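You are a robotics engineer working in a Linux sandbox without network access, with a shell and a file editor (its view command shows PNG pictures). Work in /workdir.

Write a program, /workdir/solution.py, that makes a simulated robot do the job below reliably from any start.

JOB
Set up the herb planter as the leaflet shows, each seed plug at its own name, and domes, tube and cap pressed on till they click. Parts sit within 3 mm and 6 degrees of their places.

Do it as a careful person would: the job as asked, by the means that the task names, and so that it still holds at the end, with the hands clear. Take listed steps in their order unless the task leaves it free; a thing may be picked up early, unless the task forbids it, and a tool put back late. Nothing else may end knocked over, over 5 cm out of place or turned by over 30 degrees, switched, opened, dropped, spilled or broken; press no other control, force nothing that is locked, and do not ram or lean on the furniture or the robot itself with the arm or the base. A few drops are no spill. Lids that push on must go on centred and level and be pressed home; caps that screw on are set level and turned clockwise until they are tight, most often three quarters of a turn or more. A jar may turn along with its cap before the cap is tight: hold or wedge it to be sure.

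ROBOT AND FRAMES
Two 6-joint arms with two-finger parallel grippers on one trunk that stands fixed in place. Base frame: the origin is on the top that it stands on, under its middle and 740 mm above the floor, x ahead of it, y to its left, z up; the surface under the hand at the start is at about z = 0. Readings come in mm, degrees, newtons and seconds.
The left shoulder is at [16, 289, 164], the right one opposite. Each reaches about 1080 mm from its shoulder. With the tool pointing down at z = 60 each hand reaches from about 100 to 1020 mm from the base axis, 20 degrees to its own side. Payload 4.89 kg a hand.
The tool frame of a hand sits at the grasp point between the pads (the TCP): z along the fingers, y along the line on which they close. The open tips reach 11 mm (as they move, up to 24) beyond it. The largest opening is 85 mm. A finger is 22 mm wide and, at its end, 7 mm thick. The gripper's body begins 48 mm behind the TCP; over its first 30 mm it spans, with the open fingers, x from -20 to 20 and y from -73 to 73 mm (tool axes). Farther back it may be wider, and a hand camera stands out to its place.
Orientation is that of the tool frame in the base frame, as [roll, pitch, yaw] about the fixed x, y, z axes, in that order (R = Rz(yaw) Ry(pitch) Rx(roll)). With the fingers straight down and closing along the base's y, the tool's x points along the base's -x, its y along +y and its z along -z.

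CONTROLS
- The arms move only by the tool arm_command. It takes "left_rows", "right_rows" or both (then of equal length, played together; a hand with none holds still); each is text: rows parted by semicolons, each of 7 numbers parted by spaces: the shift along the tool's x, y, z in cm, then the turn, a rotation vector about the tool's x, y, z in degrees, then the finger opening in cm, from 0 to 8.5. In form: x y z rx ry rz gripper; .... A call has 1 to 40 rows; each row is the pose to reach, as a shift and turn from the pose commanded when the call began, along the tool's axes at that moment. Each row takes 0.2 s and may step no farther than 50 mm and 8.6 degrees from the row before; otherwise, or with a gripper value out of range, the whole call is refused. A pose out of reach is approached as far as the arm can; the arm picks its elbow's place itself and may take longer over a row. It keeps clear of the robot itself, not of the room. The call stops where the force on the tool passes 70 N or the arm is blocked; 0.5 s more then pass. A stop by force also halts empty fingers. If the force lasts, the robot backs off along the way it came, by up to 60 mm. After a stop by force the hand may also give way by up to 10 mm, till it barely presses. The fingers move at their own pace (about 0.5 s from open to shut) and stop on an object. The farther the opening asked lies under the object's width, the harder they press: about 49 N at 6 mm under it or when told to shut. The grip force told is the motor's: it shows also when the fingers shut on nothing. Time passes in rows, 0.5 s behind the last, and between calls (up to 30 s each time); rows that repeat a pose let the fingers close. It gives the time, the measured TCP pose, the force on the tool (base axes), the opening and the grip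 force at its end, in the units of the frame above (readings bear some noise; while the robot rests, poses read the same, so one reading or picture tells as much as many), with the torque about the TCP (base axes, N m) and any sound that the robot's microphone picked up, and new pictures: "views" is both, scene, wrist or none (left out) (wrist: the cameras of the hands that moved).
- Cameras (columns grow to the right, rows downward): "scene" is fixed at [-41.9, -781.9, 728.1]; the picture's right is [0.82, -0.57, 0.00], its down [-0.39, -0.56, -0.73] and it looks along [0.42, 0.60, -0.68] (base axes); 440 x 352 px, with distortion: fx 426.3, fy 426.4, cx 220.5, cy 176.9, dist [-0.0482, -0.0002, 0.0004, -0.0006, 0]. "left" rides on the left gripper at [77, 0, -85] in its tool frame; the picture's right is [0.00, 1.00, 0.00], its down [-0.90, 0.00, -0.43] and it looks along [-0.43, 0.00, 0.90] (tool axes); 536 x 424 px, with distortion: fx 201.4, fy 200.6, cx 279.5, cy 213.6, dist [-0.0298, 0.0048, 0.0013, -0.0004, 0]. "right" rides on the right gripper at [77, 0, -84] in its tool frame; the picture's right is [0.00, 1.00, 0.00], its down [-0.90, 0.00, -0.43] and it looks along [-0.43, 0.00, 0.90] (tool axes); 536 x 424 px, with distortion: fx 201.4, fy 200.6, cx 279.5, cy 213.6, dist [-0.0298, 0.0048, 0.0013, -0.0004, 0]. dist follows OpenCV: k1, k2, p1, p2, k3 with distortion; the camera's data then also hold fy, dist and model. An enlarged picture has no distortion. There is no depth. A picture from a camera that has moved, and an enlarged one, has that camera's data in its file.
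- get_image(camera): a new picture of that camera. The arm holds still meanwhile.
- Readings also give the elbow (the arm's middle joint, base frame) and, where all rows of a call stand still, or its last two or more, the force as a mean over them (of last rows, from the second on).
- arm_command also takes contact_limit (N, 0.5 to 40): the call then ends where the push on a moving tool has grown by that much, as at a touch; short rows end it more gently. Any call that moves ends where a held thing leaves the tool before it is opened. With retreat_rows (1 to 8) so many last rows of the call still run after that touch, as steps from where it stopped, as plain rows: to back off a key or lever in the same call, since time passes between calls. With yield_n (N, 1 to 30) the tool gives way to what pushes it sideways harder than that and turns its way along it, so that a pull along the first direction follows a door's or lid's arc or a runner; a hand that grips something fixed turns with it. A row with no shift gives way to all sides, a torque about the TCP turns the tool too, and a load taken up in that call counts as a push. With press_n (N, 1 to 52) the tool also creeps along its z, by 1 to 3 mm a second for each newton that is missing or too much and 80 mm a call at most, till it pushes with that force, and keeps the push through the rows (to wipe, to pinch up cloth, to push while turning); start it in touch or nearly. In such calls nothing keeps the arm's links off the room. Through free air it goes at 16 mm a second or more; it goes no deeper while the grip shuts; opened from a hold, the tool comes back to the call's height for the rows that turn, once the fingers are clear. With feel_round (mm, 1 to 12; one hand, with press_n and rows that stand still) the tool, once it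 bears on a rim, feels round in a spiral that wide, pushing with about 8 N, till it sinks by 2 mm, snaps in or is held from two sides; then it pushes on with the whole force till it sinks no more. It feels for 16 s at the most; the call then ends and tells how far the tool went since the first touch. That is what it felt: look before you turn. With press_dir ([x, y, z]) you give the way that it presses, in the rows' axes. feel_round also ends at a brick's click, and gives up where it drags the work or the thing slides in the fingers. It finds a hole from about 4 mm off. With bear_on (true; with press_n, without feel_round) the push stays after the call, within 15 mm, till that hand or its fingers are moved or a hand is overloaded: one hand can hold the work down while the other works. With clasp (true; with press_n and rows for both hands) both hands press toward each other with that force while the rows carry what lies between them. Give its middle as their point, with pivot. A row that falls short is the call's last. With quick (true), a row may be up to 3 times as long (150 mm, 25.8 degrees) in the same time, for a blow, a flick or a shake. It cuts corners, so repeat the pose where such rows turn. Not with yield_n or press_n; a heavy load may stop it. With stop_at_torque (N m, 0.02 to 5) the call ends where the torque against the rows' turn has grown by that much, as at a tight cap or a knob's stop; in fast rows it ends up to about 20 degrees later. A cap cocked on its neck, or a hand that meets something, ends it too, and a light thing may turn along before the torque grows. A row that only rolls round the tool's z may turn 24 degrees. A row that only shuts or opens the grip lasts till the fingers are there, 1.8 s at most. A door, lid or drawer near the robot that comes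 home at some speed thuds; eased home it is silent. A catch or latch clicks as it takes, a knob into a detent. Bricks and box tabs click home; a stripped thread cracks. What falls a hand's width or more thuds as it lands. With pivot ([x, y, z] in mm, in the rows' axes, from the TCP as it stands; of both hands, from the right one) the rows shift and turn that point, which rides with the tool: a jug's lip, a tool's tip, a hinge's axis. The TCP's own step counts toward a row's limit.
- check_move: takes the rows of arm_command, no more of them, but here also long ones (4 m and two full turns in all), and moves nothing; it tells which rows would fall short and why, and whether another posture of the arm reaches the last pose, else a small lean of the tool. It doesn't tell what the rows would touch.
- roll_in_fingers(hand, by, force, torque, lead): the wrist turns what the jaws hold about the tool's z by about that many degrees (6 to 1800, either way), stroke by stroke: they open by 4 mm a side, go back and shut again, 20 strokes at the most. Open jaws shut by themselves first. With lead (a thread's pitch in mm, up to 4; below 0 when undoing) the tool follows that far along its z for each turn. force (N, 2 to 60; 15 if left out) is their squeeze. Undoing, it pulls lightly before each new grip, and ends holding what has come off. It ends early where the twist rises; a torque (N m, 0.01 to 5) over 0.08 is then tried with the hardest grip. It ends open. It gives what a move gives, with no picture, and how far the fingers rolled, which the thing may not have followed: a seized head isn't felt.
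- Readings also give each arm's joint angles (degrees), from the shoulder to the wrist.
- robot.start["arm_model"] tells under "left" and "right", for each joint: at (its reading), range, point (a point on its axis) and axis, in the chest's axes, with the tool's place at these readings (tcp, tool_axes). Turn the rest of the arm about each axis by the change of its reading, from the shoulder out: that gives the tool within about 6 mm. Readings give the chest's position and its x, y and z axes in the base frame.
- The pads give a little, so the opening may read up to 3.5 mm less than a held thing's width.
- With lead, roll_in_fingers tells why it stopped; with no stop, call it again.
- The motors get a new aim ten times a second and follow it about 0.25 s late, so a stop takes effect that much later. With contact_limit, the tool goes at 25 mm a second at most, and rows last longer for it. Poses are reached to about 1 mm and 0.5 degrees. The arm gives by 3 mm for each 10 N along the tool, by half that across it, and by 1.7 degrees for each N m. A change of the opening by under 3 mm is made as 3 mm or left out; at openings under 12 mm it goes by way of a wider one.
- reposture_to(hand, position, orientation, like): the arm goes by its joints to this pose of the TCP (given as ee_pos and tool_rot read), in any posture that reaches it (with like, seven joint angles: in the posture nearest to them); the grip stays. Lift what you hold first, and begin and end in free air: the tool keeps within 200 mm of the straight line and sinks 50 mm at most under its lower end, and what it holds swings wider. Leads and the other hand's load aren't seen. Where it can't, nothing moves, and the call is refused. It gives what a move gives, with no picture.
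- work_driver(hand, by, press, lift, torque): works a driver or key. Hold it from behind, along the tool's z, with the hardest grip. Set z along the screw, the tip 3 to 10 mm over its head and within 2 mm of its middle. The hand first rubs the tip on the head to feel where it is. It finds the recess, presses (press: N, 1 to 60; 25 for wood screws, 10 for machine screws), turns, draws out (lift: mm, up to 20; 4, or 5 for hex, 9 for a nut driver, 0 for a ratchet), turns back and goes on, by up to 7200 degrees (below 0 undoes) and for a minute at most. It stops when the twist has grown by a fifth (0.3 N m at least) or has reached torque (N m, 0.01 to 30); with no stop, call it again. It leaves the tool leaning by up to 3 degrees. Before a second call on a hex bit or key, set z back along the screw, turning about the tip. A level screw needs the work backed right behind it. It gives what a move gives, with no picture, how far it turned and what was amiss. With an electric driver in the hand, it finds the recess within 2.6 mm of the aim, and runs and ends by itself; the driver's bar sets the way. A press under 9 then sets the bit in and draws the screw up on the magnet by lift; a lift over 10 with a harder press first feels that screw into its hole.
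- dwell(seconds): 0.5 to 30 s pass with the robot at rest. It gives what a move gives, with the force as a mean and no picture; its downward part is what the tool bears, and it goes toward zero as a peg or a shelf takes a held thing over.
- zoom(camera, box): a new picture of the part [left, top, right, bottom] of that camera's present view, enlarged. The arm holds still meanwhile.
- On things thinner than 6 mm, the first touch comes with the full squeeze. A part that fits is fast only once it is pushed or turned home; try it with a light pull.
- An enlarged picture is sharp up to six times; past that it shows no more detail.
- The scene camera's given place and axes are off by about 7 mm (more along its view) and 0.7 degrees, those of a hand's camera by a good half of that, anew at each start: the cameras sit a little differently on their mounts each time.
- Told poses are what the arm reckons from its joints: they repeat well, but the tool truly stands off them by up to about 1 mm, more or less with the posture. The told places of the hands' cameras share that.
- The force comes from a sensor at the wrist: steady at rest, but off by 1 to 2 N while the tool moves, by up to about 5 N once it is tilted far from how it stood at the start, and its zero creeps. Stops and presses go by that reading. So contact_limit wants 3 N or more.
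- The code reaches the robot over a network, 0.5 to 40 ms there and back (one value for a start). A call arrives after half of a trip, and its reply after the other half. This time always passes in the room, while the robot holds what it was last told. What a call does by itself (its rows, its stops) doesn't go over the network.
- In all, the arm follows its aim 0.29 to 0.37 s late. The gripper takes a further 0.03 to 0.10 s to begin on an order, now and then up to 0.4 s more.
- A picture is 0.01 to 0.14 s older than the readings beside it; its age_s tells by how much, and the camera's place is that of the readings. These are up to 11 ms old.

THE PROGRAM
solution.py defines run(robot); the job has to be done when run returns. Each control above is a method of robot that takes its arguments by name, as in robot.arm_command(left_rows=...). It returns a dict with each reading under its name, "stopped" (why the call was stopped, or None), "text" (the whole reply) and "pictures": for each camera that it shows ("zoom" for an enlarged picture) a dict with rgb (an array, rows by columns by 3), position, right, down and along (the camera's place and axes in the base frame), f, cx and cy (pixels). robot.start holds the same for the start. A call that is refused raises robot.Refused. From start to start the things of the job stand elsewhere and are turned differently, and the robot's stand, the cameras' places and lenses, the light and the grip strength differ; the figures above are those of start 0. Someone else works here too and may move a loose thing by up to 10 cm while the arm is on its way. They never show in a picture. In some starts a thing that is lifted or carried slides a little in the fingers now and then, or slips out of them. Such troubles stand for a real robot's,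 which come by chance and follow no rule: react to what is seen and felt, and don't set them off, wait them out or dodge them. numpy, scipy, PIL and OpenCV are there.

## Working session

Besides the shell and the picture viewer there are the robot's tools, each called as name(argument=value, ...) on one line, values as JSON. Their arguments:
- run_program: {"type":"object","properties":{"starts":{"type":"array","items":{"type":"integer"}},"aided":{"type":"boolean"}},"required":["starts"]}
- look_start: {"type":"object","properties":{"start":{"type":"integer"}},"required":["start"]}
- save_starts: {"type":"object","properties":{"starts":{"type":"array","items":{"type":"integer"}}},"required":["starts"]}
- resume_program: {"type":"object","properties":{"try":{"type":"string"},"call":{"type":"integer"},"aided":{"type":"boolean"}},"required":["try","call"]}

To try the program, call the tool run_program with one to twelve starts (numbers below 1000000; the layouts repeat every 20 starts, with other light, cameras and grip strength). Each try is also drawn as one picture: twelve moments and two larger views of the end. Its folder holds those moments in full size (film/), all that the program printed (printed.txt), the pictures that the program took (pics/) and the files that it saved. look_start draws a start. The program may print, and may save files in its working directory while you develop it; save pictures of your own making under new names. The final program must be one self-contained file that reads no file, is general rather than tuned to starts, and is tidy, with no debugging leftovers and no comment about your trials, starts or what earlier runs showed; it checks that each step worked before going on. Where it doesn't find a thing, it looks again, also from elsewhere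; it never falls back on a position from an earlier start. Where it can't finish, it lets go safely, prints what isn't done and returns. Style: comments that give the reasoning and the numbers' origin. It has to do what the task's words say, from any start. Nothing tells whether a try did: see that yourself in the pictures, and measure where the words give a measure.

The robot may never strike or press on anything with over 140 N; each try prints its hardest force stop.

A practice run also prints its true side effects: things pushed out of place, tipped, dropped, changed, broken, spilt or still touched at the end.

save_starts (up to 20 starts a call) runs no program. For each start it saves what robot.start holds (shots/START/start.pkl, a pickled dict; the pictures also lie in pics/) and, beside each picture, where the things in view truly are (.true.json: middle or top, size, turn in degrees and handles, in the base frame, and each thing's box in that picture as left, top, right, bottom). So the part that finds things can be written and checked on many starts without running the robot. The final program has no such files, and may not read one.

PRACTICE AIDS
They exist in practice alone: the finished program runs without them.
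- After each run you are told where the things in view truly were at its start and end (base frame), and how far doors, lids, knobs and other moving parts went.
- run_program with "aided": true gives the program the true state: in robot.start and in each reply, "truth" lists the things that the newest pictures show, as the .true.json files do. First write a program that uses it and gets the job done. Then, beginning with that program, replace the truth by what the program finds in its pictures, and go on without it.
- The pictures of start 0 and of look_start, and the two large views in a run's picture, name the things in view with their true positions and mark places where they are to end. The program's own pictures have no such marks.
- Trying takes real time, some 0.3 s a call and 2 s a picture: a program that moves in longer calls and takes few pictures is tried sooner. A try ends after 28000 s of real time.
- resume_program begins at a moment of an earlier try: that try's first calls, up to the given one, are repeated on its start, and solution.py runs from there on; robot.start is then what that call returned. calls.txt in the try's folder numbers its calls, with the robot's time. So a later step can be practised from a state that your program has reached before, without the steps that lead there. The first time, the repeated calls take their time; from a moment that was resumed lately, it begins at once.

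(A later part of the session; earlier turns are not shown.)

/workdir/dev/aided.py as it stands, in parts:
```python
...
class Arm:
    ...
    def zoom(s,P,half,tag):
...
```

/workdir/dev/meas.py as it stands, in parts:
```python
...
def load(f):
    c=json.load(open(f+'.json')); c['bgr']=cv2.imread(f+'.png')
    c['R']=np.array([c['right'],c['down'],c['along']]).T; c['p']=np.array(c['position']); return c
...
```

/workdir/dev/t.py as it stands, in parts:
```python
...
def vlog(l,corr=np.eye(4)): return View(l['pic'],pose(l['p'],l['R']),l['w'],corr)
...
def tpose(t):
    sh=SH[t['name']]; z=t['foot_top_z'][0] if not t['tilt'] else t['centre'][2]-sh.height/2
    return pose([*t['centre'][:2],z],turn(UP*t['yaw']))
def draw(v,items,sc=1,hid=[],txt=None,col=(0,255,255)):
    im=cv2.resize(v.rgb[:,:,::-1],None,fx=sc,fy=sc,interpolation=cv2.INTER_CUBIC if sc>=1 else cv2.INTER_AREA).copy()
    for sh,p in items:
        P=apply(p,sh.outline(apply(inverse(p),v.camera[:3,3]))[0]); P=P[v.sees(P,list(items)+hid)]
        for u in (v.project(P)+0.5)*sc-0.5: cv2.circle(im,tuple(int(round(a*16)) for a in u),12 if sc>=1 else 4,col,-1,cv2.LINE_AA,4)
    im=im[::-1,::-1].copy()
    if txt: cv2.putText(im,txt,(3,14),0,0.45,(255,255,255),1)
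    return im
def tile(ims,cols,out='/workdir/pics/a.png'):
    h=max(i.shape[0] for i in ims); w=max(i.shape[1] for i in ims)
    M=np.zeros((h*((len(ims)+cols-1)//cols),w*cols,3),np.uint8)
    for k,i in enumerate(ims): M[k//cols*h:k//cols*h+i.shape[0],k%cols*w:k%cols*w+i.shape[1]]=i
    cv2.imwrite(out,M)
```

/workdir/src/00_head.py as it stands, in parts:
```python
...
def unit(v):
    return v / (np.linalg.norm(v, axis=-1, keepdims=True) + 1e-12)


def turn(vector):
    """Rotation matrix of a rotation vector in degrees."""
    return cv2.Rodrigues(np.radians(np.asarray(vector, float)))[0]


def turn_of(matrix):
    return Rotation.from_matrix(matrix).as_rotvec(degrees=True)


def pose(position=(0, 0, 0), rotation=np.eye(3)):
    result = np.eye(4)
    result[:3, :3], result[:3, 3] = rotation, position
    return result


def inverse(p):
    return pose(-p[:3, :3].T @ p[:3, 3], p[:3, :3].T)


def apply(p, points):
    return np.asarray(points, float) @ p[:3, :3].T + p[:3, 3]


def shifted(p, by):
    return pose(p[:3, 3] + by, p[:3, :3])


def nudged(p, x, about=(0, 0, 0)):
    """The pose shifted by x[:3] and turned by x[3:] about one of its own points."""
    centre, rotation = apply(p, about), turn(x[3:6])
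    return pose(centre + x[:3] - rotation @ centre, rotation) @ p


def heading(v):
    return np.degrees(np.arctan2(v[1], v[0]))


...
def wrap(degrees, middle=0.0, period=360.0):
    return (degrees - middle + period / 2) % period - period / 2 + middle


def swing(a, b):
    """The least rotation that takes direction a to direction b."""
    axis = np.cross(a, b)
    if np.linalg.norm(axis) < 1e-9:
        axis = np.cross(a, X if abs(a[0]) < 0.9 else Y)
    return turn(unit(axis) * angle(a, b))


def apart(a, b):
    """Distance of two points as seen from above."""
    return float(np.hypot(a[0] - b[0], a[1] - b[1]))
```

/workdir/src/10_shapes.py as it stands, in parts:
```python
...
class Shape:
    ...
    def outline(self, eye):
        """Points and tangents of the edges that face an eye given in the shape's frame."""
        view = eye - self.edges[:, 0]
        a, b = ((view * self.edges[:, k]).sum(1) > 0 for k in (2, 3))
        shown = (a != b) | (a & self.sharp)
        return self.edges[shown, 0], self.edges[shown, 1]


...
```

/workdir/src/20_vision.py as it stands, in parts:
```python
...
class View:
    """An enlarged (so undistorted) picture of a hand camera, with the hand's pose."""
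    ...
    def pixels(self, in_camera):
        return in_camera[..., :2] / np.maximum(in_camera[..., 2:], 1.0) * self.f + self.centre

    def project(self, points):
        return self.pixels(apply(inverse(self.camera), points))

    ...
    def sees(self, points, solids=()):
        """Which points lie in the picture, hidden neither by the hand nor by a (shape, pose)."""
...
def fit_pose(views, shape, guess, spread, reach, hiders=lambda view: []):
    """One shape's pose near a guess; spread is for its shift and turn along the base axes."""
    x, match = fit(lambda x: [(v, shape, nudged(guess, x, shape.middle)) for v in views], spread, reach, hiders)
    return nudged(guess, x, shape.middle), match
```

```bash
cd /workdir && cat lay.py tile.py dev/col.py | head -120; ls start0/pics shots/0 shots/0/pics runs/010_start1 | head -60; python -c "
import json;print(json.dumps(json.load(open([f for f in __import__('glob').glob('shots/0/pics/*scene.true.json')][0])))[:2500])"
```

```text
import json,pickle,glob
def truth(s):
    T={}
    for c in ['scene','left','right']:
        for t in json.load(open(f'shots/{s}/pics/000_{c}.true.json'))['things']:
            if 'size' in t: T[(t['name'],tuple(t['centre']))]=t
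    return sorted(T.values(),key=lambda t:t['name'])
if __name__=='__main__':
  for s in range(20):
    d=pickle.load(open(f'shots/{s}/start.pkl','rb'))
    print('==',s,d['left_ee_pos'],d['right_ee_pos'],d['pictures']['scene']['position'],d['pictures']['left']['f'],d['pictures']['left']['rgb'].shape, d['chest position'])
    print('; '.join(f"{t['name'].replace('herb planter ','').replace('seed ','').replace('water level ','')} {[int(x) for x in t['centre'][:2]]} {t.get('yaw')}"+(f" tilt{t['tilt']}" if t.get('tilt') else '')+(' T' if t['foot_top_z'][0]==0 else '') for t in truth(s)))
import sys,cv2,numpy as np
# tile.py out cols scale [rot] files
out,cols,sc=sys.argv[1],int(sys.argv[2]),float(sys.argv[3]); fs=sys.argv[4:]
rot=fs[0]=='rot'
if rot: fs=fs[1:]
ims=[]
for f in fs:
    im=cv2.imread(f)
    if rot: im=im[::-1,::-1].copy()
    im=cv2.resize(im,None,fx=sc,fy=sc,interpolation=cv2.INTER_CUBIC if sc>1 else cv2.INTER_AREA)
    cv2.putText(im,f.split('/')[-1][:-4],(3,14),0,0.5,(0,255,255),1); ims.append(im)
h=max(i.shape[0] for i in ims); w=max(i.shape[1] for i in ims)
M=np.zeros((h*((len(ims)+cols-1)//cols),w*cols,3),np.uint8)
for k,i in enumerate(ims): M[k//cols*h:k//cols*h+i.shape[0],k%cols*w:k%cols*w+i.shape[1]]=i
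cv2.imwrite(out,M)
import sys; sys.path.insert(0,'/workdir')
import pickle,cv2,numpy as np,glob,json
from lay import truth
from scipy.spatial.transform import Rotation as Rot
def proj(c,P):
    R=np.array([c['right'],c['down'],c['along']]).T; q=(P-c['position'])@R; x=q[...,:2]/q[...,2:]
    if 'dist' in c: r2=(x**2).sum(-1,keepdims=True); x=x*(1-0.0298*r2+0.0048*r2*r2)
    return x*c['f']+[c['cx'],c['cy']]
for s in range(6):
    d=pickle.load(open(f'shots/{s}/start.pkl','rb'))
    for n in('left','right'):
        c=d['pictures'][n]; R=Rot.from_euler('xyz',d[n+'_tool_rot'],degrees=True).as_matrix()
        print(s,n,np.round(R.T@(c['position']-d[n+'_ee_pos']),1),np.round(R.T@c['along'],4),np.round(R.T@c['right'],4),c['f'],c['cx'],c['cy'])
ims=[]
for s in (0,1,2,4,14,18):
    L=pickle.load(open(f'runs/010_start{s}/log.pkl','rb'))
    ims.append(np.hstack([l['pic']['rgb'][:330,:,::-1][::-1,::-1] for l in L[:3]]))
print(L[0]['pic']['f'],L[0]['pic']['cx'],L[0]['pic']['cy'])
cv2.imwrite('pics/a.png',np.vstack(ims))
runs/010_start1:
calls.txt
film
film.png
log.pkl
pics
printed.txt
solution.py

shots/0:
pics
start.pkl

shots/0/pics:
000_left.json
000_left.png
000_left.true.json
000_right.json
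000_right.png
000_right.true.json
000_scene.json
000_scene.png
000_scene.true.json

start0/pics:
000_left.json
000_left.png
000_right.json
000_right.png
000_scene.json
000_scene.png
{"time_s": 0.0, "things": [{"name": "herb trough", "centre": [320.0, -151.0, 40.0], "size": [262.0, 100.0, 79.0], "yaw": 6.0, "tilt": 0, "foot_top_z": [0.0, 79.0], "box": [141, 151, 245, 240]}, {"name": "cork float", "centre": [309.0, 72.0, 53.0], "size": [30.0, 30.0, 98.0], "yaw": -89.0, "tilt": 0, "foot_top_z": [4.0, 102.0], "box": [138, 123, 149, 156]}, {"name": "oak pot deck", "centre": [503.0, 155.0, 22.0], "size": [252.0, 56.0, 12.0], "yaw": -89.0, "tilt": 0, "foot_top_z": [16.0, 28.0], "box": [160, 88, 221, 136]}, {"name": "seed cup", "centre": [397.0, 238.0, 35.0], "size": [47.0, 47.0, 61.0], "yaw": -89.0, "tilt": 0, "foot_top_z": [4.0, 65.0], "box": [134, 93, 151, 117]}, {"name": "basil seed plug", "centre": [297.0, -508.0, 29.0], "size": [27.0, 27.0, 50.0], "yaw": -117.0, "tilt": 0, "foot_top_z": [4.0, 54.0], "box": [275, 296, 293, 323]}, {"name": "seed cup", "centre": [398.0, 156.0, 35.0], "size": [47.0, 47.0, 61.0], "yaw": -89.0, "tilt": 0, "foot_top_z": [4.0, 65.0], "box": [147, 105, 165, 130]}, {"name": "chives seed plug", "centre": [255.0, -341.0, 29.0], "size": [27.0, 27.0, 50.0], "yaw": -33.0, "tilt": 0, "foot_top_z": [4.0, 54.0], "box": [207, 247, 220, 272]}, {"name": "seed cup", "centre": [433.0, -32.0, 31.0], "size": [47.0, 47.0, 61.0], "yaw": -25.0, "tilt": 0, "foot_top_z": [0.0, 61.0], "box": [194, 135, 212, 161]}, {"name": "thyme seed plug", "centre": [293.0, -428.0, 29.0], "size": [27.0, 27.0, 50.0], "yaw": -37.0, "tilt": 0, "foot_top_z": [4.0, 54.0], "box": [248, 268, 263, 294]}, {"name": "seed dome", "centre": [384.0, -343.0, 22.0], "size": [48.0, 48.0, 36.0], "yaw":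 -87.0, "tilt": 0, "foot_top_z": [4.0, 41.0], "box": [253, 225, 275, 249]}, {"name": "seed dome", "centre": [388.0, -423.0, 22.0], "size": [48.0, 48.0, 36.0], "yaw": -87.0, "tilt": 0, "foot_top_z": [4.0, 41.0], "box": [278, 247, 302, 274]}, {"name": "seed dome", "centre": [392.0, -503.0, 22.0], "size": [48.0, 48.0, 36.0], "yaw": -87.0, "tilt": 0, "foot_top_z": [4.0, 41.0], "box": [305, 273, 332, 301]}, {"name": "water level tube", "centre": [307.0, 222.0, 32.0], "size": [32.0, 32.0, 56.0], "yaw": -89.0, "tilt": 0, "foot_top_z": [4.0, 60.0], "box": [112, 108, 125, 129]}, {"name": "filler cap", "centre": [488.0, -418.0, 13.0], "size": [31.0, 31.0, 17.0], "yaw": -87.0, "tilt": 0, "foot_top_z": [4.0, 21.0], "box": [315, 231, 330, 247]}, {"name": "first herb planter tray", "centre": [403.0, 153.0, 8.0], "size": [270.0, 320.0, 16.0], "yaw": -89.0, "tilt": 0, "foot_top_z": [0
```

View /workdir/start0/pics/000_scene.png

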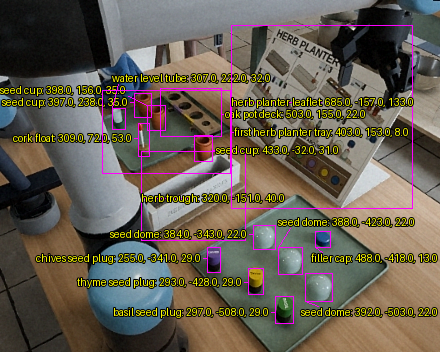

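```bash
cd /workdir && cat > dev/s1.py <<'E'
exec(open('/workdir/dev/t.py').read())
ims=[]
for s in (0,1,2,4):
    L=pickle.load(open(f'runs/010_start{s}/log.pkl','rb'))
    ims+= [l['pic']['rgb'][::-1,::-1,::-1] for l in L[:3]]
tile(ims,3)
print([l['tag'] for l in L][:40]); print(L[0]['pic']['f'],L[0]['pic']['rgb'].shape)
E
python dev/s1.py
```

```text
['survey', 'survey', 'survey', 'mid', 'find', 'hover cork float', 'check', 'pre cork float', 'gripped cork float', 'over cork float', 'held cork float', 'target cork float', 'done cork float', 'after cork float', 'find', 'hover oak pot deck', 'check', 'pre oak pot deck', 'gripped oak pot deck', 'over oak pot deck', 'held oak pot deck', 'target oak pot deck', 'done oak pot deck', 'after oak pot deck', 'find', 'hover seed cup', 'check', 'pre seed cup', 'gripped seed cup', 'over seed cup', 'held seed cup', 'target seed cup', 'done seed cup', 'after seed cup', 'find', 'hover seed cup', 'check', 'pre seed cup', 'gripped seed cup', 'over seed cup']
322.6 (421, 536, 3)
```

View /workdir/pics/a.png

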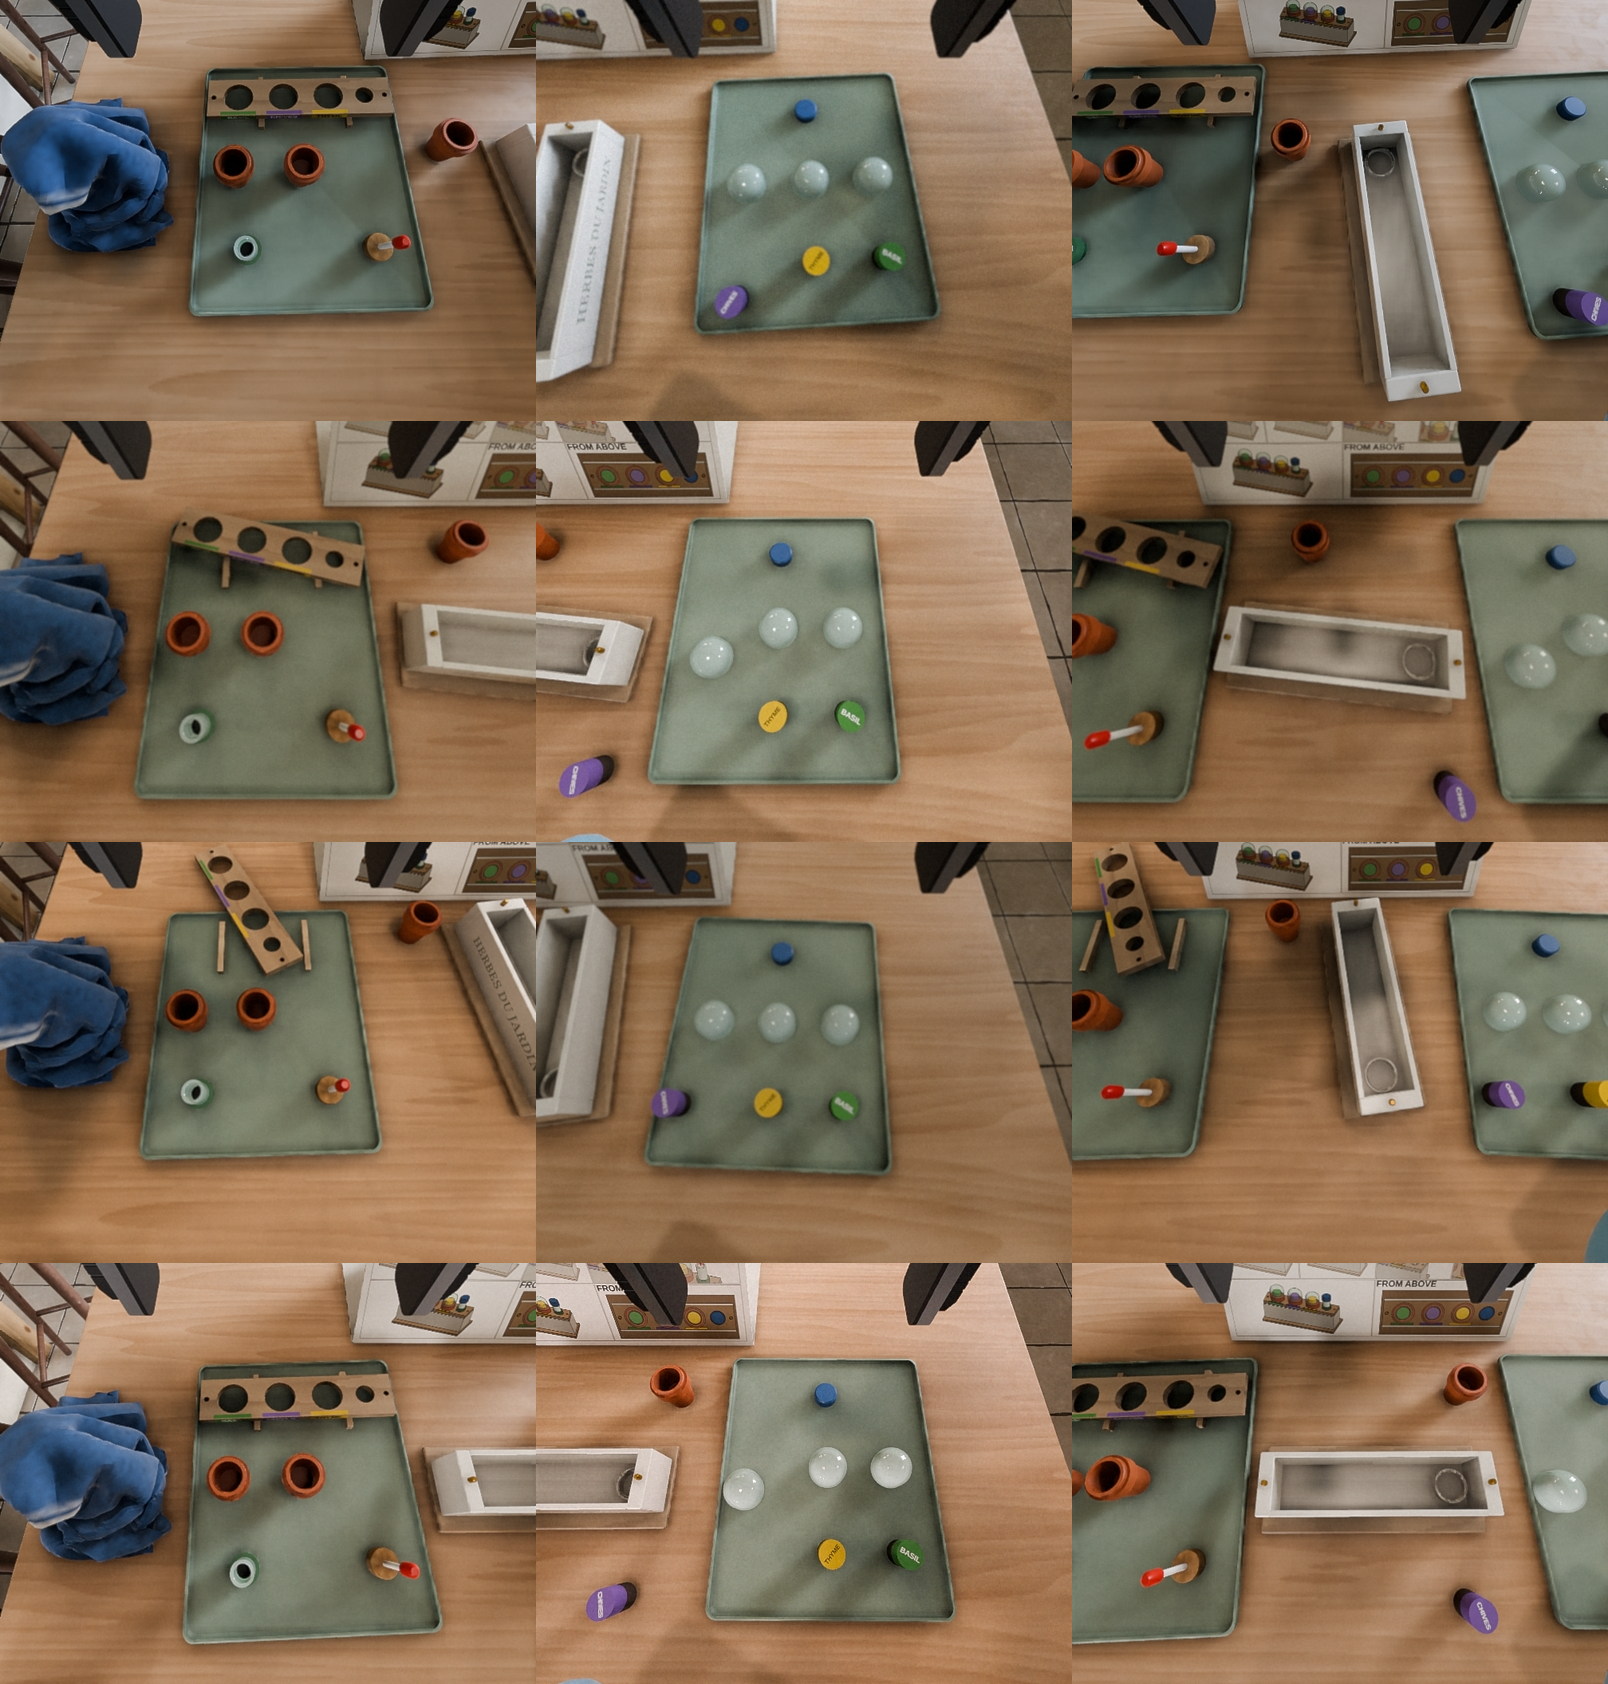

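```bash
cd /workdir && python -c "
import pickle
d=pickle.load(open('shots/3/start.pkl','rb'))
print({k:v for k,v in d.items() if k not in('pictures','text')})
print({k:v for k,v in d['pictures']['left'].items() if k!='rgb'})
"; grep -h -i -m3 'check_move\|reach' runs/00[2-9]*/printed.txt | cut -c1-420 | head -12; grep -n check_move dev/*.py | head
```

```text
{'stopped': None, 't': 0.0, 'left_ee_pos': [608.5, 207.0, 289.7], 'left_tool_rot': [180.0, 0.0, 180.0], 'left_ft_force': [0.0, 0.0, 0.0], 'left_torque': [0.0, 0.0, 0.0], 'left_width': 85.1, 'left_grip_force': 0.1, 'left_joint angles': [8.1, 11.4, 0.0, 85.7, 97.1, 90.0, 8.0], 'left_elbow': [141.9, 401.1, 581.0], 'right_ee_pos': [378.2, -836.9, 288.4], 'right_tool_rot': [179.9, -0.1, 180.0], 'right_ft_force': [0.0, 0.0, 0.0], 'right_torque': [0.0, 0.0, 0.0], 'right_width': 85.1, 'right_grip_force': 0.0, 'right_joint angles': [-67.5, 2.6, 0.0, 95.8, 98.4, 90.0, -67.5], 'right_elbow': [74.0, -435.0, 589.1], 'chest position': [-0.1, 0.0, 164.0], 'chest axes': [[1.0, 0.0004, 0.0], [-0.0004, 1.0, 0.0], [0.0, 0.0, 1.0]], 'arm_model': {'left': {'at': [8.07, 11.44, 0.0, 85.72, 97.13, 90.0, 8.04], 'range': [[-170.0, 170.0], [-95.0, 112.0], [0.0, 0.0], [2.0, 164.0], [-66.0, 273.0], [-170.0, 170.0], [-175.0, 175.0]], 'point': [[60.0, 420.0, 0.0], [40.6, 283.4, 0.0], [40.6, 283.4, 0.0], [142.5, 401.2, 416.6], [527.6, 346.6, 367.8], [509.7, 220.9, 367.8], [608.7, 206.9, 267.7]], 'axis': [[0.0, 0.0, -1.0], [0.1404, 0.9901, 0.0], [0.0, 0.0, 0.0], [0.1404, 0.9901, 0.0], [-0.1404, -0.9901, 0.0], [0.9901, -0.1404, -0.0004], [0.0004, 0.0, 1.0]], 'slides': [False, False, False, False, False, False, False], 'tcp': [608.6, 206.9, 125.7], 'tool_axes': [[-1.0, 0.0006, 0.0004], [0.0006, 1.0, 0.0], [-0.0004, 0.0, -1.0]]}, 'right': {'at': [-67.49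, 2.64, 0.0, 95.85, 98.41, 90.04, -67.48], 'range': [[-170.0, 170.0], [-95.0, 112.0], [0.0, 0.0], [2.0, 164.0], [-66.0, 273.0], [-170.0, 170.0], [-175.0, 175.0]], 'point': [[60.0, -420.0, 0.0], [187.5, -367.2, 0.0], [187.5, -367.2, 0.0], [74.0, -435.4, 424.6], [222.4, -793.6, 366.7], [339.7, -744.9, 366.7], [377.9, -837.2, 266.6]], 'axis': [[0.0, 0.0, 1.0], [0.9238, 0.3829, 0.0], [0.0, 0.0, 0.0], [0.9238, 0.3829, 0.0], [-0.9238, -0.3829, 0.0], [-0.3829, 0.9238, 0.0014], [-0.0011, 0.0011, -1.0]], 'slides': [False, False, False, False, False, False, False], 'tcp': [377.8, -837.0, 124.5], 'tool_axes': [[-1.0, 0.0001, 0.0011], [0.0001, 1.0, 0.0011], [-0.0011, 0.0011, -1.0]]}}}
{'position': array([531.4, 207.6, 374. ]), 'right': array([ 0.    ,  1.    , -0.0013]), 'down': array([9.030e-01, 6.000e-04, 4.296e-01]), 'along': array([ 0.4296, -0.0012, -0.903 ]), 'f': 201.4, 'cx': 279.5, 'cy': 213.6, 'fy': 200.6, 'dist': array([-0.0298,  0.0048,  0.0013, -0.0004,  0.    ]), 'model': 'radial', 'age_s': 0.048}
{'stopped': None, 'text': "right hand would fall short: row 1, 2 (row 1: the arm would meet the robot's body; short by 60.0 mm and 0.0 degrees; no clear posture reaches the last pose from here; it does with the tool turned by [-21.0, 21.0, 0.0] degrees about the base axes)", 'right hand would fall short': "row 1, 2 (row 1: the arm would meet the robot's body; short by 60.0 mm and 0.0 degrees; no clear posture reaches
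{'stopped': None, 'text': 'every row is in reach', 'every row is in reach': '', 'truth': [{'name': 'herb trough', 'centre': [301.0, -100.0, 40.0], 'size': [262.0, 100.0, 79.0], 'yaw': -87.0, 'tilt': 0, 'foot_top_z': [0.0, 79.0]}, {'name': 'cork float', 'centre': [215.0, 136.0, 53.0], 'size': [30.0, 30.0, 98.0], 'yaw': -89.0, 'tilt': 0, 'foot_top_z': [4.0, 102.0]}, {'name': 'oak pot deck', 'centre': [408.0, 220.0, 22.
  touch 379.3 [306.9, -202.0, 195.7] [179.9, -30.0, 92.7] F [0.5, -0.2, -0.1] w 23.5 27.8 {'left hand out of reach, approached as far as the arm can': 'row 1 (row 1: the arm would meet the other arm; short by 4.0 mm and 0.0 degrees)'}
  press15 380.2 [307.2, -201.9, 194.6] [179.9, -30.0, 92.7] F [0.4, -0.3, 0.2] w 23.5 28.0 {'left hand out of reach, approached as far as the arm can': "row 1 (row 1: the arm would meet the robot's body; short by 0.0 mm and 0.0 degrees)"}
  feel 392.9 [306.9, -201.8, 190.1] [179.9, -30.0, 92.7] F [0.1, -0.9, -0.2] w 23.5 27.9 {'left hand out of reach, approached as far as the arm can': "row 2, 3, 4, 5, 6, 7, 8, 9, 10, 11 (row 2: the arm would meet the robot's body; short by 0.0 mm and 0.0 degrees)"}
  hover 258.6 [284.8, 241.9, 247.8] [177.3, -21.4, 147.2] F [7.1, -2.1, -3.4] w 43.7 0.0 {'stopped': 'stopped in row 7 (left hand): the force on the tool passed its limit at 76 N (the readings are from after the stop) (hand on the other arm); the commanded pose is now the measured one', 'left hand out of reach, approached as far as the arm can': 'row 6 (row 6: the arm would meet the other arm; short by 6.0 mm and 2.0
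  pre 260.2 [285.0, 241.6, 245.4] [176.9, -21.6, 147.7] F [5.3, -3.5, -3.5] w 43.7 0.4 {'left hand out of reach, approached as far as the arm can': 'row 1 (row 1: the arm would meet the other arm; short by 14.0 mm and 0.0 degrees)', 'hardest press of base, trunk or arm so far': '57 N', 'stops so far': '1, the hardest at 76 N'}
  lift 262.2 [284.7, 241.1, 245.9] [177.3, -21.5, 147.9] F [4.7, -3.9, -1.8] w 15.5 0.2 {'left hand out of reach, approached as far as the arm can': 'row 1 (row 1: the arm would meet the other arm; short by 31.0 mm and 0.0 degrees)', 'hardest press of base, trunk or arm so far': '57 N', 'stops so far': '1, the hardest at 76 N'}
dev/ex3.py:17:    r=robot.check_move(right_rows=rows_for(A,[([204,-420,200],Rdown(0)),([204,-420,66],Rdown(0))])); print(r)
dev/ex3.py:18:    r=robot.check_move(right_rows=rows_for(A,[([404,-420,200],Rdown(0)),([404,-420,66],Rdown(0))])); print(r); ok=r['text']
dev/ex3.py:24:                r=robot.check_move(right_rows=rows_for(A,[([450,-420,200],R),([60+rad,-420,150],R),([60+rad,-420,60],R)]))
```

```bash
cd /workdir && cat > src/40_hand.py <<'E'
# ------------------------------------------------------------------------------ the hands

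DOWN = np.diag([-1.0, 1.0, -1.0])
HIGH = 340.0        # a TCP this high passes over everything: the leaflet is 265 mm tall
OWN_COLUMN = 290.0  # nearer to its first axis than this, a wrist would meet the arm's own base


class Setback(Exception):
    """A step didn't go as planned; it is begun again from a new look."""


def facing(yaw, lean=0.0):
    """Fingers down, the camera toward the robot at yaw 0; a positive lean raises the camera."""
    return turn(UP * yaw) @ turn(Y * lean) @ DOWN


class Hand:
    def __init__(self, robot, name):
        self.robot, self.name = robot, name
        self.side = 1 if name == "left" else -1
        self.base = np.array(robot.start["arm_model"][name]["point"][0]) * [1, 1, 0]
        self.read(robot.start)
        self.aim, self.opening = self.tool, 85.0  # rows count from what was last commanded
        self.lens = robot.start["pictures"][name]
        self.correction = np.eye(4)  # from the camera's told pose to its true one
        self.mount = inverse(self.tool) @ View(self.lens, self.tool, self.width, self.correction).camera

    def read(self, reply):
        rotation = Rotation.from_euler("xyz", reply[self.name + "_tool_rot"], degrees=True)
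        self.tool = pose(reply[self.name + "_ee_pos"], rotation.as_matrix())
        self.width, self.squeeze = reply[self.name + "_width"], reply[self.name + "_grip_force"]
        self.stopped, self.heard = reply["stopped"] or "", str(reply.get("heard", ""))

    def coordinates(self, p):
        """Position, tilt and yaw. The yaw is counted from the arm's own heading, where the last
        joint is near mid-range, so that a path between two yaws never crosses its stop."""
        tilt = swing(-UP, p[:3, 2])
        yaw = wrap(heading(tilt.T @ -p[:3, 0]), heading(p[:3, 3] - self.base) + 15 * self.side)
        return np.concatenate([p[:3, 3], turn_of(tilt), [yaw]])

    def path(self, start, goal, pace):
        """Poses a row apart on the straight way, bent outward round the arm's own base."""
        a, b = self.coordinates(start), self.coordinates(goal)
        least = min(apart(a, self.base), apart(b, self.base), OWN_COLUMN)
        turning = np.linalg.norm(b[3:6] - a[3:6]) + abs(b[6] - a[6])
        count = int(max(np.linalg.norm(b[:3] - a[:3]) / pace, turning / 8.3)) + 1
        poses = []
        for c in np.linspace(a, b, count + 1)[1:]:
            outward = unit((c[:3] - self.base) * [1, 1, 0]) * max(0.0, least - apart(c, self.base))
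            poses.append(pose(c[:3] + outward, turn(c[3:6]) @ facing(c[6])))
        return poses

    def rows(self, poses):
        steps = [inverse(self.aim) @ p for p in poses]
        numbers = [(*s[:3, 3] / 10, *turn_of(s[:3, :3]), self.opening / 10) for s in steps]
        return {self.name + "_rows": "; ".join(" ".join(f"{n:.3f}" for n in row) for row in numbers)}

    def reaches(self, *goals):
        """Whether the arm can go through these poses, from where it is."""
        poses = []
        for start, goal in zip((self.aim, *goals), goals):
            poses += self.path(start, goal, 35)[::-6][::-1]
        return "fall short" not in self.robot.check_move(**self.rows(poses))["text"]

    def send(self, poses, **options):
        self.read(self.robot.arm_command(**self.rows(poses), **options))
        self.aim = poses[-1]
        off = np.concatenate([self.tool[:3, 3] - self.aim[:3, 3], turn_of(self.tool[:3, :3] @ self.aim[:3, :3].T)])
        # The commanded pose is never told. Friction scatters the measured one by half a
        # millimetre about it, so that is trusted in full only where the two have parted.
        parted = self.stopped or np.linalg.norm(off[:3]) > 1.2 or np.linalg.norm(off[3:]) > 0.5
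        self.aim = nudged(self.aim, off * (1.0 if parted else 0.25))
        return np.linalg.norm(off[:3]) < 6 and np.linalg.norm(off[3:]) < 3

    def move(self, goal, opening=None, pace=35.0):
        """A move through free air; pace is in mm a row."""
        self.opening = self.opening if opening is None else min(opening, 85.0)
        poses = self.path(self.aim, goal, pace) + [goal]
        while poses:
            count = sum(1 for _ in itertools.takewhile(  # a rotation vector wraps at half a turn
                lambda p: np.linalg.norm(turn_of(self.aim[:3, :3].T @ p[:3, :3])) < 160, poses[:40]))
            arrived, poses = self.send(poses[:count]), poses[count:]
            if self.stopped or not (arrived or poses or self.send(self.path(self.aim, goal, 10)[:4])):
                raise Setback(f"the {self.name} hand stopped short: {self.stopped[:90] or 'out of reach'}")

    def touch(self, goal, pace=5.0, force=4.0):
        """A slow move that ends at the first touch; tells whether it touched."""
        self.send(self.path(self.aim, goal, pace)[:40], contact_limit=force)
        return bool(self.stopped)

    def press(self, force, rows=4, **options):
        """Pushes straight down; tells whether something clicked."""
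        self.send([self.aim] * rows, press_n=force, press_dir=list(-self.aim[2, :3]), **options)
        return self.clicked()

    def clicked(self):
        return "snap" in self.heard or "click" in self.heard

    def grip(self, opening):
        self.opening = min(opening, 85.0)
        self.send([self.aim])

    def rise(self, z, opening=None):
        self.move(shifted(self.aim, UP * max(0.0, z - self.aim[2, 3])), opening, pace=25)

    def look(self, point, half_width):
        """An enlarged picture that spans half_width mm to each side of a point."""
        x, y, depth = apply(inverse(self.tool @ self.mount), point)
        size = np.array(self.lens["rgb"].shape[1::-1])
        flat = np.array([x, y]) / max(depth, 30.0)
        centre = flat * (1 + self.lens["dist"][0] * min(flat @ flat, 2)) * self.lens["f"]
        half = size * np.clip(half_width / max(depth, 30.0) * self.lens["f"] / size[0], 1 / 12, 1 / 2)
        centre = np.clip(centre + [self.lens["cx"], self.lens["cy"]], half, size - half)
        box = [int(round(n)) for n in (*(centre - half), *(centre + half))]
        picture = self.robot.zoom(camera=self.name, box=box)["pictures"]["zoom"]
        return View(picture, self.tool, self.width, self.correction)


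E
cat > dev/mk.py <<'E'
import sys,glob
# mk.py [extra files]: concatenates src (or src below 50 plus the extra files) into solution.py
fs=sorted(glob.glob('/workdir/src/*.py'))
if '--low' in sys.argv: fs=[f for f in fs if int(f.split('/')[-1][:2])<50]
open('/workdir/solution.py','w').write(''.join(open(f).read() for f in fs+[a for a in sys.argv[1:] if a[0]!='-']).rstrip()+'\n')
E
cat > dev/gather.py <<'E'
import pickle
LOG=[]
class Spy:
    def __init__(s,r): s.r=r; s.start=r.start
    def __getattr__(s,n):
        f=getattr(s.r,n)
        def g(**k):
            s.last=f(**k); return s.last
        return g
def run(robot):
    robot=Spy(robot)
    H={n:Hand(robot,n) for n in('left','right')}
    def look(h,P,half,tag):
        h.look(P,half); z=robot.last
        LOG.append(dict(tag=tag,arm=h.name,pic=z['pictures']['zoom'],truth=z.get('truth'),p=h.tool[:3,3],R=h.tool[:3,:3],w=h.width)); return z['truth']
    try:
        for h in H.values(): h.rise(HIGH)
        H['right'].move(pose([400,-620,HIGH],facing(0)))
        for h in H.values():
            for x,y in ((400,210),(400,-90)) if h.side>0 else ((370,-410),(400,-90)):
                h.move(pose([x,y,380],facing(0))); T=look(h,[x+10,y,0],370,'survey')
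            t=[t for t in T if t['name']=='herb trough'][0]; c=np.array([*t['centre'][:2],70])
            az=heading(c-h.base)
            for yaw,z,dx,dy in ((0,200,0,0),(-120,200,0,0),(-120,330,0,0),(0,330,0,60),(120,330,0,0),(120,200,0,0)):
                R=facing(az+yaw)
                h.move(pose([*(c-R@[50+dx,dy,0])[:2],z],R)); look(h,c,170,'calib')
            h.rise(HIGH); h.move(pose([400,620*h.side,HIGH],facing(0)))
    except Setback as e: print(e)
    finally: pickle.dump(LOG,open('log.pkl','wb'))
E
python dev/mk.py --low dev/gather.py
```

```text
(no output)
```

run_program(starts=[20,23], aided=true)

```text
start 20: the program ran to its end; ended at 65 s after 40 calls; force stops 0; side effects: none; picture: runs/011_start20/film.png
truly, at the start (base frame, mm): herb trough middle [320.0, -151.0, 40.0], turned 6.0 degrees; cork float middle [309.0, 72.0, 53.0], turned -89.0 degrees; oak pot deck middle [503.0, 155.0, 22.0], turned -89.0 degrees; seed cup middle [397.0, 238.0, 35.0], turned -89.0 degrees; basil seed plug middle [297.0, -508.0, 29.0], turned -117.0 degrees; seed cup middle [398.0, 156.0, 35.0], turned -89.0 degrees; chives seed plug middle [255.0, -341.0, 29.0], turned -33.0 degrees; seed cup middle [433.0, -32.0, 31.0], turned -25.0 degrees; thyme seed plug middle [293.0, -428.0, 29.0], turned -37.0 degrees; seed dome middle [384.0, -343.0, 22.0], turned -87.0 degrees; seed dome middle [388.0, -423.0, 22.0], turned -87.0 degrees; seed dome middle [392.0, -503.0, 22.0], turned -87.0 degrees; water level tube middle [307.0, 222.0, 32.0], turned -89.0 degrees; filler cap middle [488.0, -418.0, 13.0], turned -87.0 degrees; second herb planter tray middle [388.0, -423.0, 6.0], turned -87.0 degrees; first herb planter tray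 middle [403.0, 153.0, 8.0], turned -89.0 degrees
truly, at the end (base frame, mm): herb trough middle [320.0, -151.0, 40.0], turned 6.0 degrees; cork float middle [309.0, 72.0, 53.0], turned -89.0 degrees; oak pot deck middle [503.0, 155.0, 22.0], turned -89.0 degrees; seed cup middle [397.0, 238.0, 35.0], turned -89.0 degrees; basil seed plug middle [297.0, -508.0, 29.0], turned -117.0 degrees; seed cup middle [398.0, 156.0, 35.0], turned -89.0 degrees; chives seed plug middle [255.0, -341.0, 29.0], turned -33.0 degrees; seed cup middle [433.0, -32.0, 31.0], turned -25.0 degrees; thyme seed plug middle [293.0, -428.0, 29.0], turned -37.0 degrees; seed dome middle [384.0, -343.0, 22.0], turned -87.0 degrees; seed dome middle [388.0, -423.0, 22.0], turned -87.0 degrees; seed dome middle [392.0, -503.0, 22.0], turned -87.0 degrees; water level tube middle [307.0, 222.0, 32.0], turned -89.0 degrees; filler cap middle [488.0, -418.0, 13.0], turned -87.0 degrees; blue t-shirt middle [399.0, 405.0, 39.0], its own corners (two of the hem, then the upper outer ends) [[403.0, 328.0, 7.0], [372.0, 411.0, 2.0], [499.0, 425.0, 1.0], [327.0, 349.0, 3.0]], the middle of its top edge [474.0, 466.0, 7.0], 15% lying open; second herb planter tray middle [388.0, -423.0, 6.0], turned -87.0 degrees

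start 23: the program ran to its end; ended at 64 s after 40 calls; force stops 0; side effects: none; picture: runs/011_start23/film.png
truly, at the start (base frame, mm): herb trough middle [269.0, -80.0, 40.0], turned -93.0 degrees; cork float middle [203.0, 127.0, 53.0], turned -89.0 degrees; oak pot deck middle [397.0, 210.0, 22.0], turned -89.0 degrees; seed cup middle [290.0, 293.0, 35.0], turned -89.0 degrees; basil seed plug middle [203.0, -460.0, 29.0], turned -121.0 degrees; seed cup middle [292.0, 211.0, 35.0], turned -89.0 degrees; chives seed plug middle [204.0, -314.0, 29.0], turned 100.0 degrees; seed cup middle [398.0, -82.0, 31.0], turned 138.0 degrees; seed dome middle [300.0, -301.0, 22.0], turned -91.0 degrees; seed dome middle [299.0, -381.0, 22.0], turned -91.0 degrees; seed dome middle [298.0, -461.0, 22.0], turned -91.0 degrees; water level tube middle [201.0, 277.0, 32.0], turned -89.0 degrees; filler cap middle [399.0, -382.0, 13.0], turned -91.0 degrees; herb planter leaflet middle [574.0, -46.0, 133.0], turned -89.0 degrees; first herb planter tray middle [297.0, 209.0, 8.0], turned -89.0 degrees
truly, at the end (base frame, mm): herb trough middle [269.0, -80.0, 40.0], turned -93.0 degrees; cork float middle [203.0, 127.0, 53.0], turned -89.0 degrees; oak pot deck middle [397.0, 210.0, 22.0], turned -89.0 degrees; seed cup middle [290.0, 293.0, 35.0], turned -89.0 degrees; basil seed plug middle [203.0, -460.0, 29.0], turned -121.0 degrees; seed cup middle [292.0, 211.0, 35.0], turned -89.0 degrees; chives seed plug middle [204.0, -314.0, 29.0], turned 100.0 degrees; seed cup middle [398.0, -82.0, 31.0], turned 138.0 degrees; thyme seed plug middle [204.0, -380.0, 29.0], turned -41.0 degrees; seed dome middle [300.0, -301.0, 22.0], turned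 -91.0 degrees; seed dome middle [299.0, -381.0, 22.0], turned -91.0 degrees; seed dome middle [298.0, -461.0, 22.0], turned -91.0 degrees; water level tube middle [201.0, 277.0, 32.0], turned -89.0 degrees; filler cap middle [399.0, -382.0, 13.0], turned -91.0 degrees; blue t-shirt middle [299.0, 455.0, 39.0], its own corners (two of the hem, then the upper outer ends) [[303.0, 378.0, 7.0], [272.0, 461.0, 2.0], [399.0, 475.0, 1.0], [227.0, 399.0, 3.0]], the middle of its top edge [374.0, 516.0, 7.0], 15% lying open; second herb planter tray middle [299.0, -381.0, 6.0], turned -91.0 degrees
```

```bash
cd /workdir; cat > dev/s1.py <<'E'
exec(open('/workdir/dev/t.py').read())
L=pickle.load(open(f'runs/011_start20/log.pkl','rb'))
print([(l['pic']['f'],l['pic']['rgb'].shape) for l in L])
tile([cv2.resize(l['pic']['rgb'][::-1,::-1,::-1],None,fx=.6,fy=.6,interpolation=cv2.INTER_AREA) for l in L[:9]],3)
E
python dev/s1.py
```

```text
[(314.9, (421, 536, 3)), (316.3, (421, 536, 3)), (308.0, (421, 536, 3)), (308.0, (421, 536, 3)), (488.8, (421, 536, 3)), (486.5, (421, 536, 3)), (488.8, (421, 536, 3)), (308.0, (421, 536, 3)), (314.9, (421, 536, 3)), (316.1, (421, 536, 3)), (305.6, (421, 536, 3)), (306.7, (421, 536, 3)), (485.8, (421, 536, 3)), (483.2, (421, 536, 3)), (485.8, (421, 536, 3)), (305.3, (421, 536, 3))]
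```

View /workdir/pics/a.png

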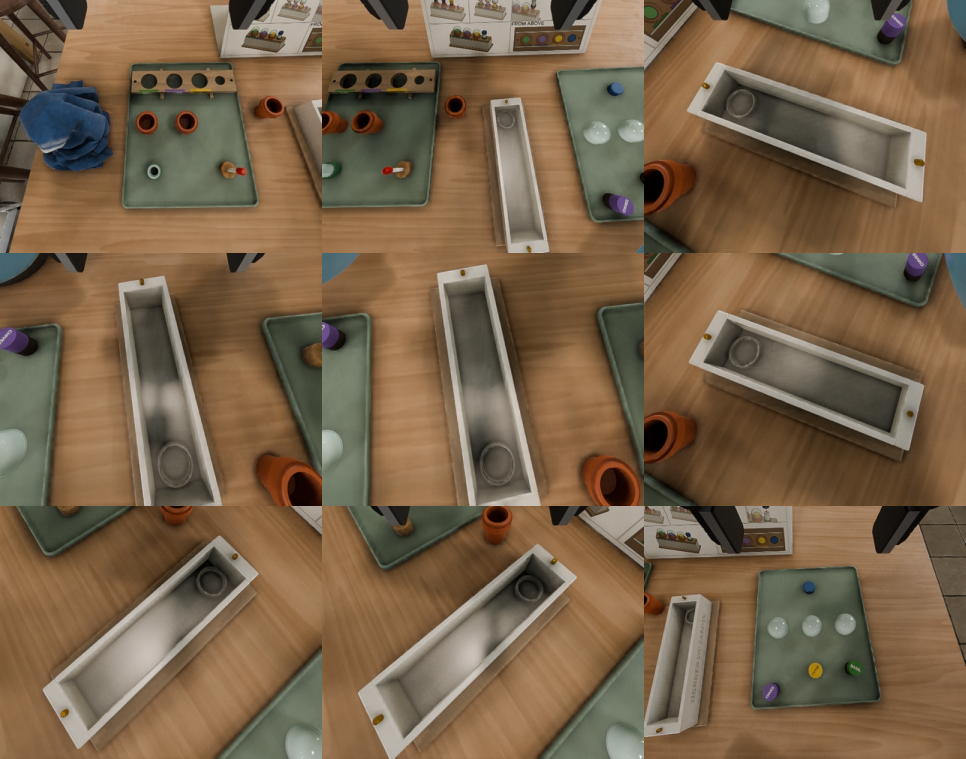

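```bash
cd /workdir && cat > dev/c1.py <<'E'
exec(open('/workdir/dev/t.py').read())
from scipy.optimize import least_squares
def solve(obs,g,dims=False):
    def res(x):
        corr=pose(x[:3],turn(x[3:6])); T=nudged(g,x[6:12]); r=[x[:12]/[4,4,4,.5,.5,.5,20,20,.3,.1,.1,3]]
        for v,pts,pix,nrm in obs:
            r.append(((v.pixels(apply(inverse(v.camera@corr)@T,pts))-pix)*nrm).sum(1)/0.3/np.sqrt(len(pts)/6))
        return np.concatenate(r)
    s=least_squares(res,np.zeros(12)); return s.x,np.sqrt(np.mean(s.fun[12:]**2)*len(s.fun[12:])/len(obs)/6)*0.3
for s in (20,23):
    L=pickle.load(open(f'runs/011_start{s}/log.pkl','rb'))
    for arm in('left','right'):
        obs=[]
        for l in L:
            if l['arm']!=arm or l['tag']!='calib': continue
            v=vlog(l); g=tpose([t for t in l['truth'] if t['name']=='herb trough'][0])
            q,m=fit_pose([v],TROUGH,g,[5,5,5,.5,.5,1],12)
            q,m=fit_pose([v],TROUGH,q,[1,1,1,.5,.5,.5],2)
            print(' ',q[:3,3]-g[:3,3],turn_of(q[:3,:3]@g[:3,:3].T),round(m,2))
            pts,tan=TROUGH.outline(apply(inverse(q),v.camera[:3,3])); k=v.sees(apply(q,pts),[(TROUGH,q)]); pts=pts[k]; tan=tan[k]
            pix=v.project(apply(q,pts)); nrm=unit(v.project(apply(q,pts+tan))-pix)[:,::-1]*[1,-1]
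            obs.append((v,pts,pix,nrm))
        for sub in([0,1,2,3,4,5],[0,1,3,5],[0,2,4],[1,2,4,5]):
            x,e=solve([obs[k] for k in sub],g); print(s,arm,x,round(e,2))
E
python dev/c1.py
```

```text
  [1.64 0.52 7.66] [-0.53 -0.18 -0.55] 0.45
  [ 1.29 -2.32  9.07] [-0.19  0.51 -0.58] 0.49
  [-0.73 -1.38  6.81] [ 0.06 -0.08 -0.59] 0.46
  [ 1.11 -0.16  8.66] [-0.18  0.47 -0.57] 0.48
  [-0.59  1.14  8.11] [ 0.5  -0.42 -0.58] 0.47
  [-1.74  1.27  8.16] [ 0.63 -0.44 -0.64] 0.44
20 left [-3.31 -1.81  7.76  0.3   0.4  -0.14  0.01 -0.15  0.04  0.02 -0.07 -0.29] 0.29
20 left [-3.08 -2.19  7.71  0.21  0.41 -0.38  0.03 -0.15  0.04  0.01 -0.04 -0.06] 0.2
20 left [-4.4  -1.93  7.31  0.26  0.45  0.29 -0.18 -0.23  0.04  0.01 -0.08 -0.65] 0.22
20 left [-3.41 -1.84  7.65  0.29  0.33  0.16 -0.2  -0.17  0.04  0.02 -0.05 -0.61] 0.27
  [-0.16 -2.74 -6.45] [ 0.17 -0.17 -0.41] 0.44
  [-3.19  1.35 -6.48] [-0.27 -0.35 -0.35] 0.48
  [-3.06  1.52 -6.64] [-0.18 -0.39 -0.36] 0.55
  [ 0.67 -3.38 -6.37] [-0.4  -0.37 -0.43] 0.49
  [ 2.65  2.78 -7.02] [ 0.33 -0.39 -0.34] 0.44
  [ 1.77  1.95 -7.04] [ 0.12 -0.63 -0.42] 0.45
20 right [ 1.51  4.57 -5.23 -0.05  0.3  -0.27 -0.41  0.18 -0.04 -0.07 -0.04 -0.01] 0.3
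20 right [ 1.5   5.37 -4.9   0.17  0.18  0.05 -0.58  0.1  -0.04 -0.07 -0.06 -0.37] 0.26
20 right [ 1.79  5.59 -4.69  0.14  0.13  0.01 -0.24  0.43 -0.04  0.   -0.02 -0.32] 0.14
20 right [ 0.92  3.96 -5.55 -0.14  0.26 -0.02 -0.49  0.47 -0.03 -0.01 -0.01 -0.25] 0.25
  [-1.66  7.5   1.14] [ 0.13 -0.24  0.64] 0.46
  [ 4.73 -0.13 -0.98] [-1.66 -0.17  1.14] 0.41
  [ 4.57 -0.17 -0.02] [0.19 0.62 0.7 ] 0.39
  [-1.49  6.62 -0.12] [0.12 0.1  0.61] 0.42
  [-3.14 -0.83  2.62] [ 0.31 -0.41  0.67] 0.42
  [-3.01 -2.74 -0.95] [ 0.07 -0.2   0.76] 0.4
23 left [ 0.84  4.25  1.96 -0.08 -0.22 -0.17 -0.11  1.59  0.   -0.07  0.05  0.81] 0.76
23 left [ 0.38  2.47  1.01 -0.58  0.25 -1.18 -0.24  1.39  0.   -0.04  0.    1.96] 0.55
23 left [ 2.    6.34  4.15  0.39 -0.47 -0.22  0.45  1.95  0.01  0.05 -0.01  0.68] 0.34
23 left [ 0.49  3.89  1.75 -0.13 -0.36  0.23  0.19  1.45 -0.02 -0.1  -0.01  0.43] 0.78
  [ 2.73  3.26 -4.36] [-0.27 -0.49  0.05] 0.48
  [ 2.35 -2.55 -3.43] [-0.54 -0.35  0.01] 0.5
  [ 1.64 -4.38 -3.86] [ 0.15 -0.16  0.06] 0.49
  [3.16 0.16 0.91] [0.66 0.65 0.02] 0.52
  [-4.47  1.45 -3.84] [0.06 0.39 0.09] 0.48
  [-4.2   0.66 -4.1 ] [-0.8   0.04  0.34] 0.48
23 right [-1.58 -1.77 -4.56  0.11 -0.19  1.86  0.25  0.23 -0.04  0.29 -0.02 -1.68] 1.06
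23 right [-3.48 -4.22 -5.21 -0.52  0.57  1.07 -0.01  0.52 -0.03  0.19  0.06 -0.61] 1.1
23 right [-1.93 -1.12 -5.23  0.17  0.41  0.21  0.2   0.03 -0.02 -0.01  0.    0.04] 0.12
23 right [-1.94 -1.17 -4.68  0.19  0.26  0.47 -0.09  0.48 -0.02  0.09 -0.02 -0.22] 0.56
```

```bash
cd /workdir && cat > dev/c2.py <<'E'
exec(open('/workdir/dev/t.py').read())
L=pickle.load(open(f'runs/011_start23/log.pkl','rb')); ims=[]
for k in (3,13):
    l=L[k]
    v=vlog(l); g=tpose([t for t in l['truth'] if t['name']=='herb trough'][0])
    q,m=fit_pose([v],TROUGH,g,[5,5,5,.5,.5,1],12)
    q,m=fit_pose([v],TROUGH,q,[1,1,1,.5,.5,.5],2)
    ims.append(draw(v,[(TROUGH,q)],1.8))
tile(ims,2)
E
python dev/c2.py
```

```text
(no output)
```

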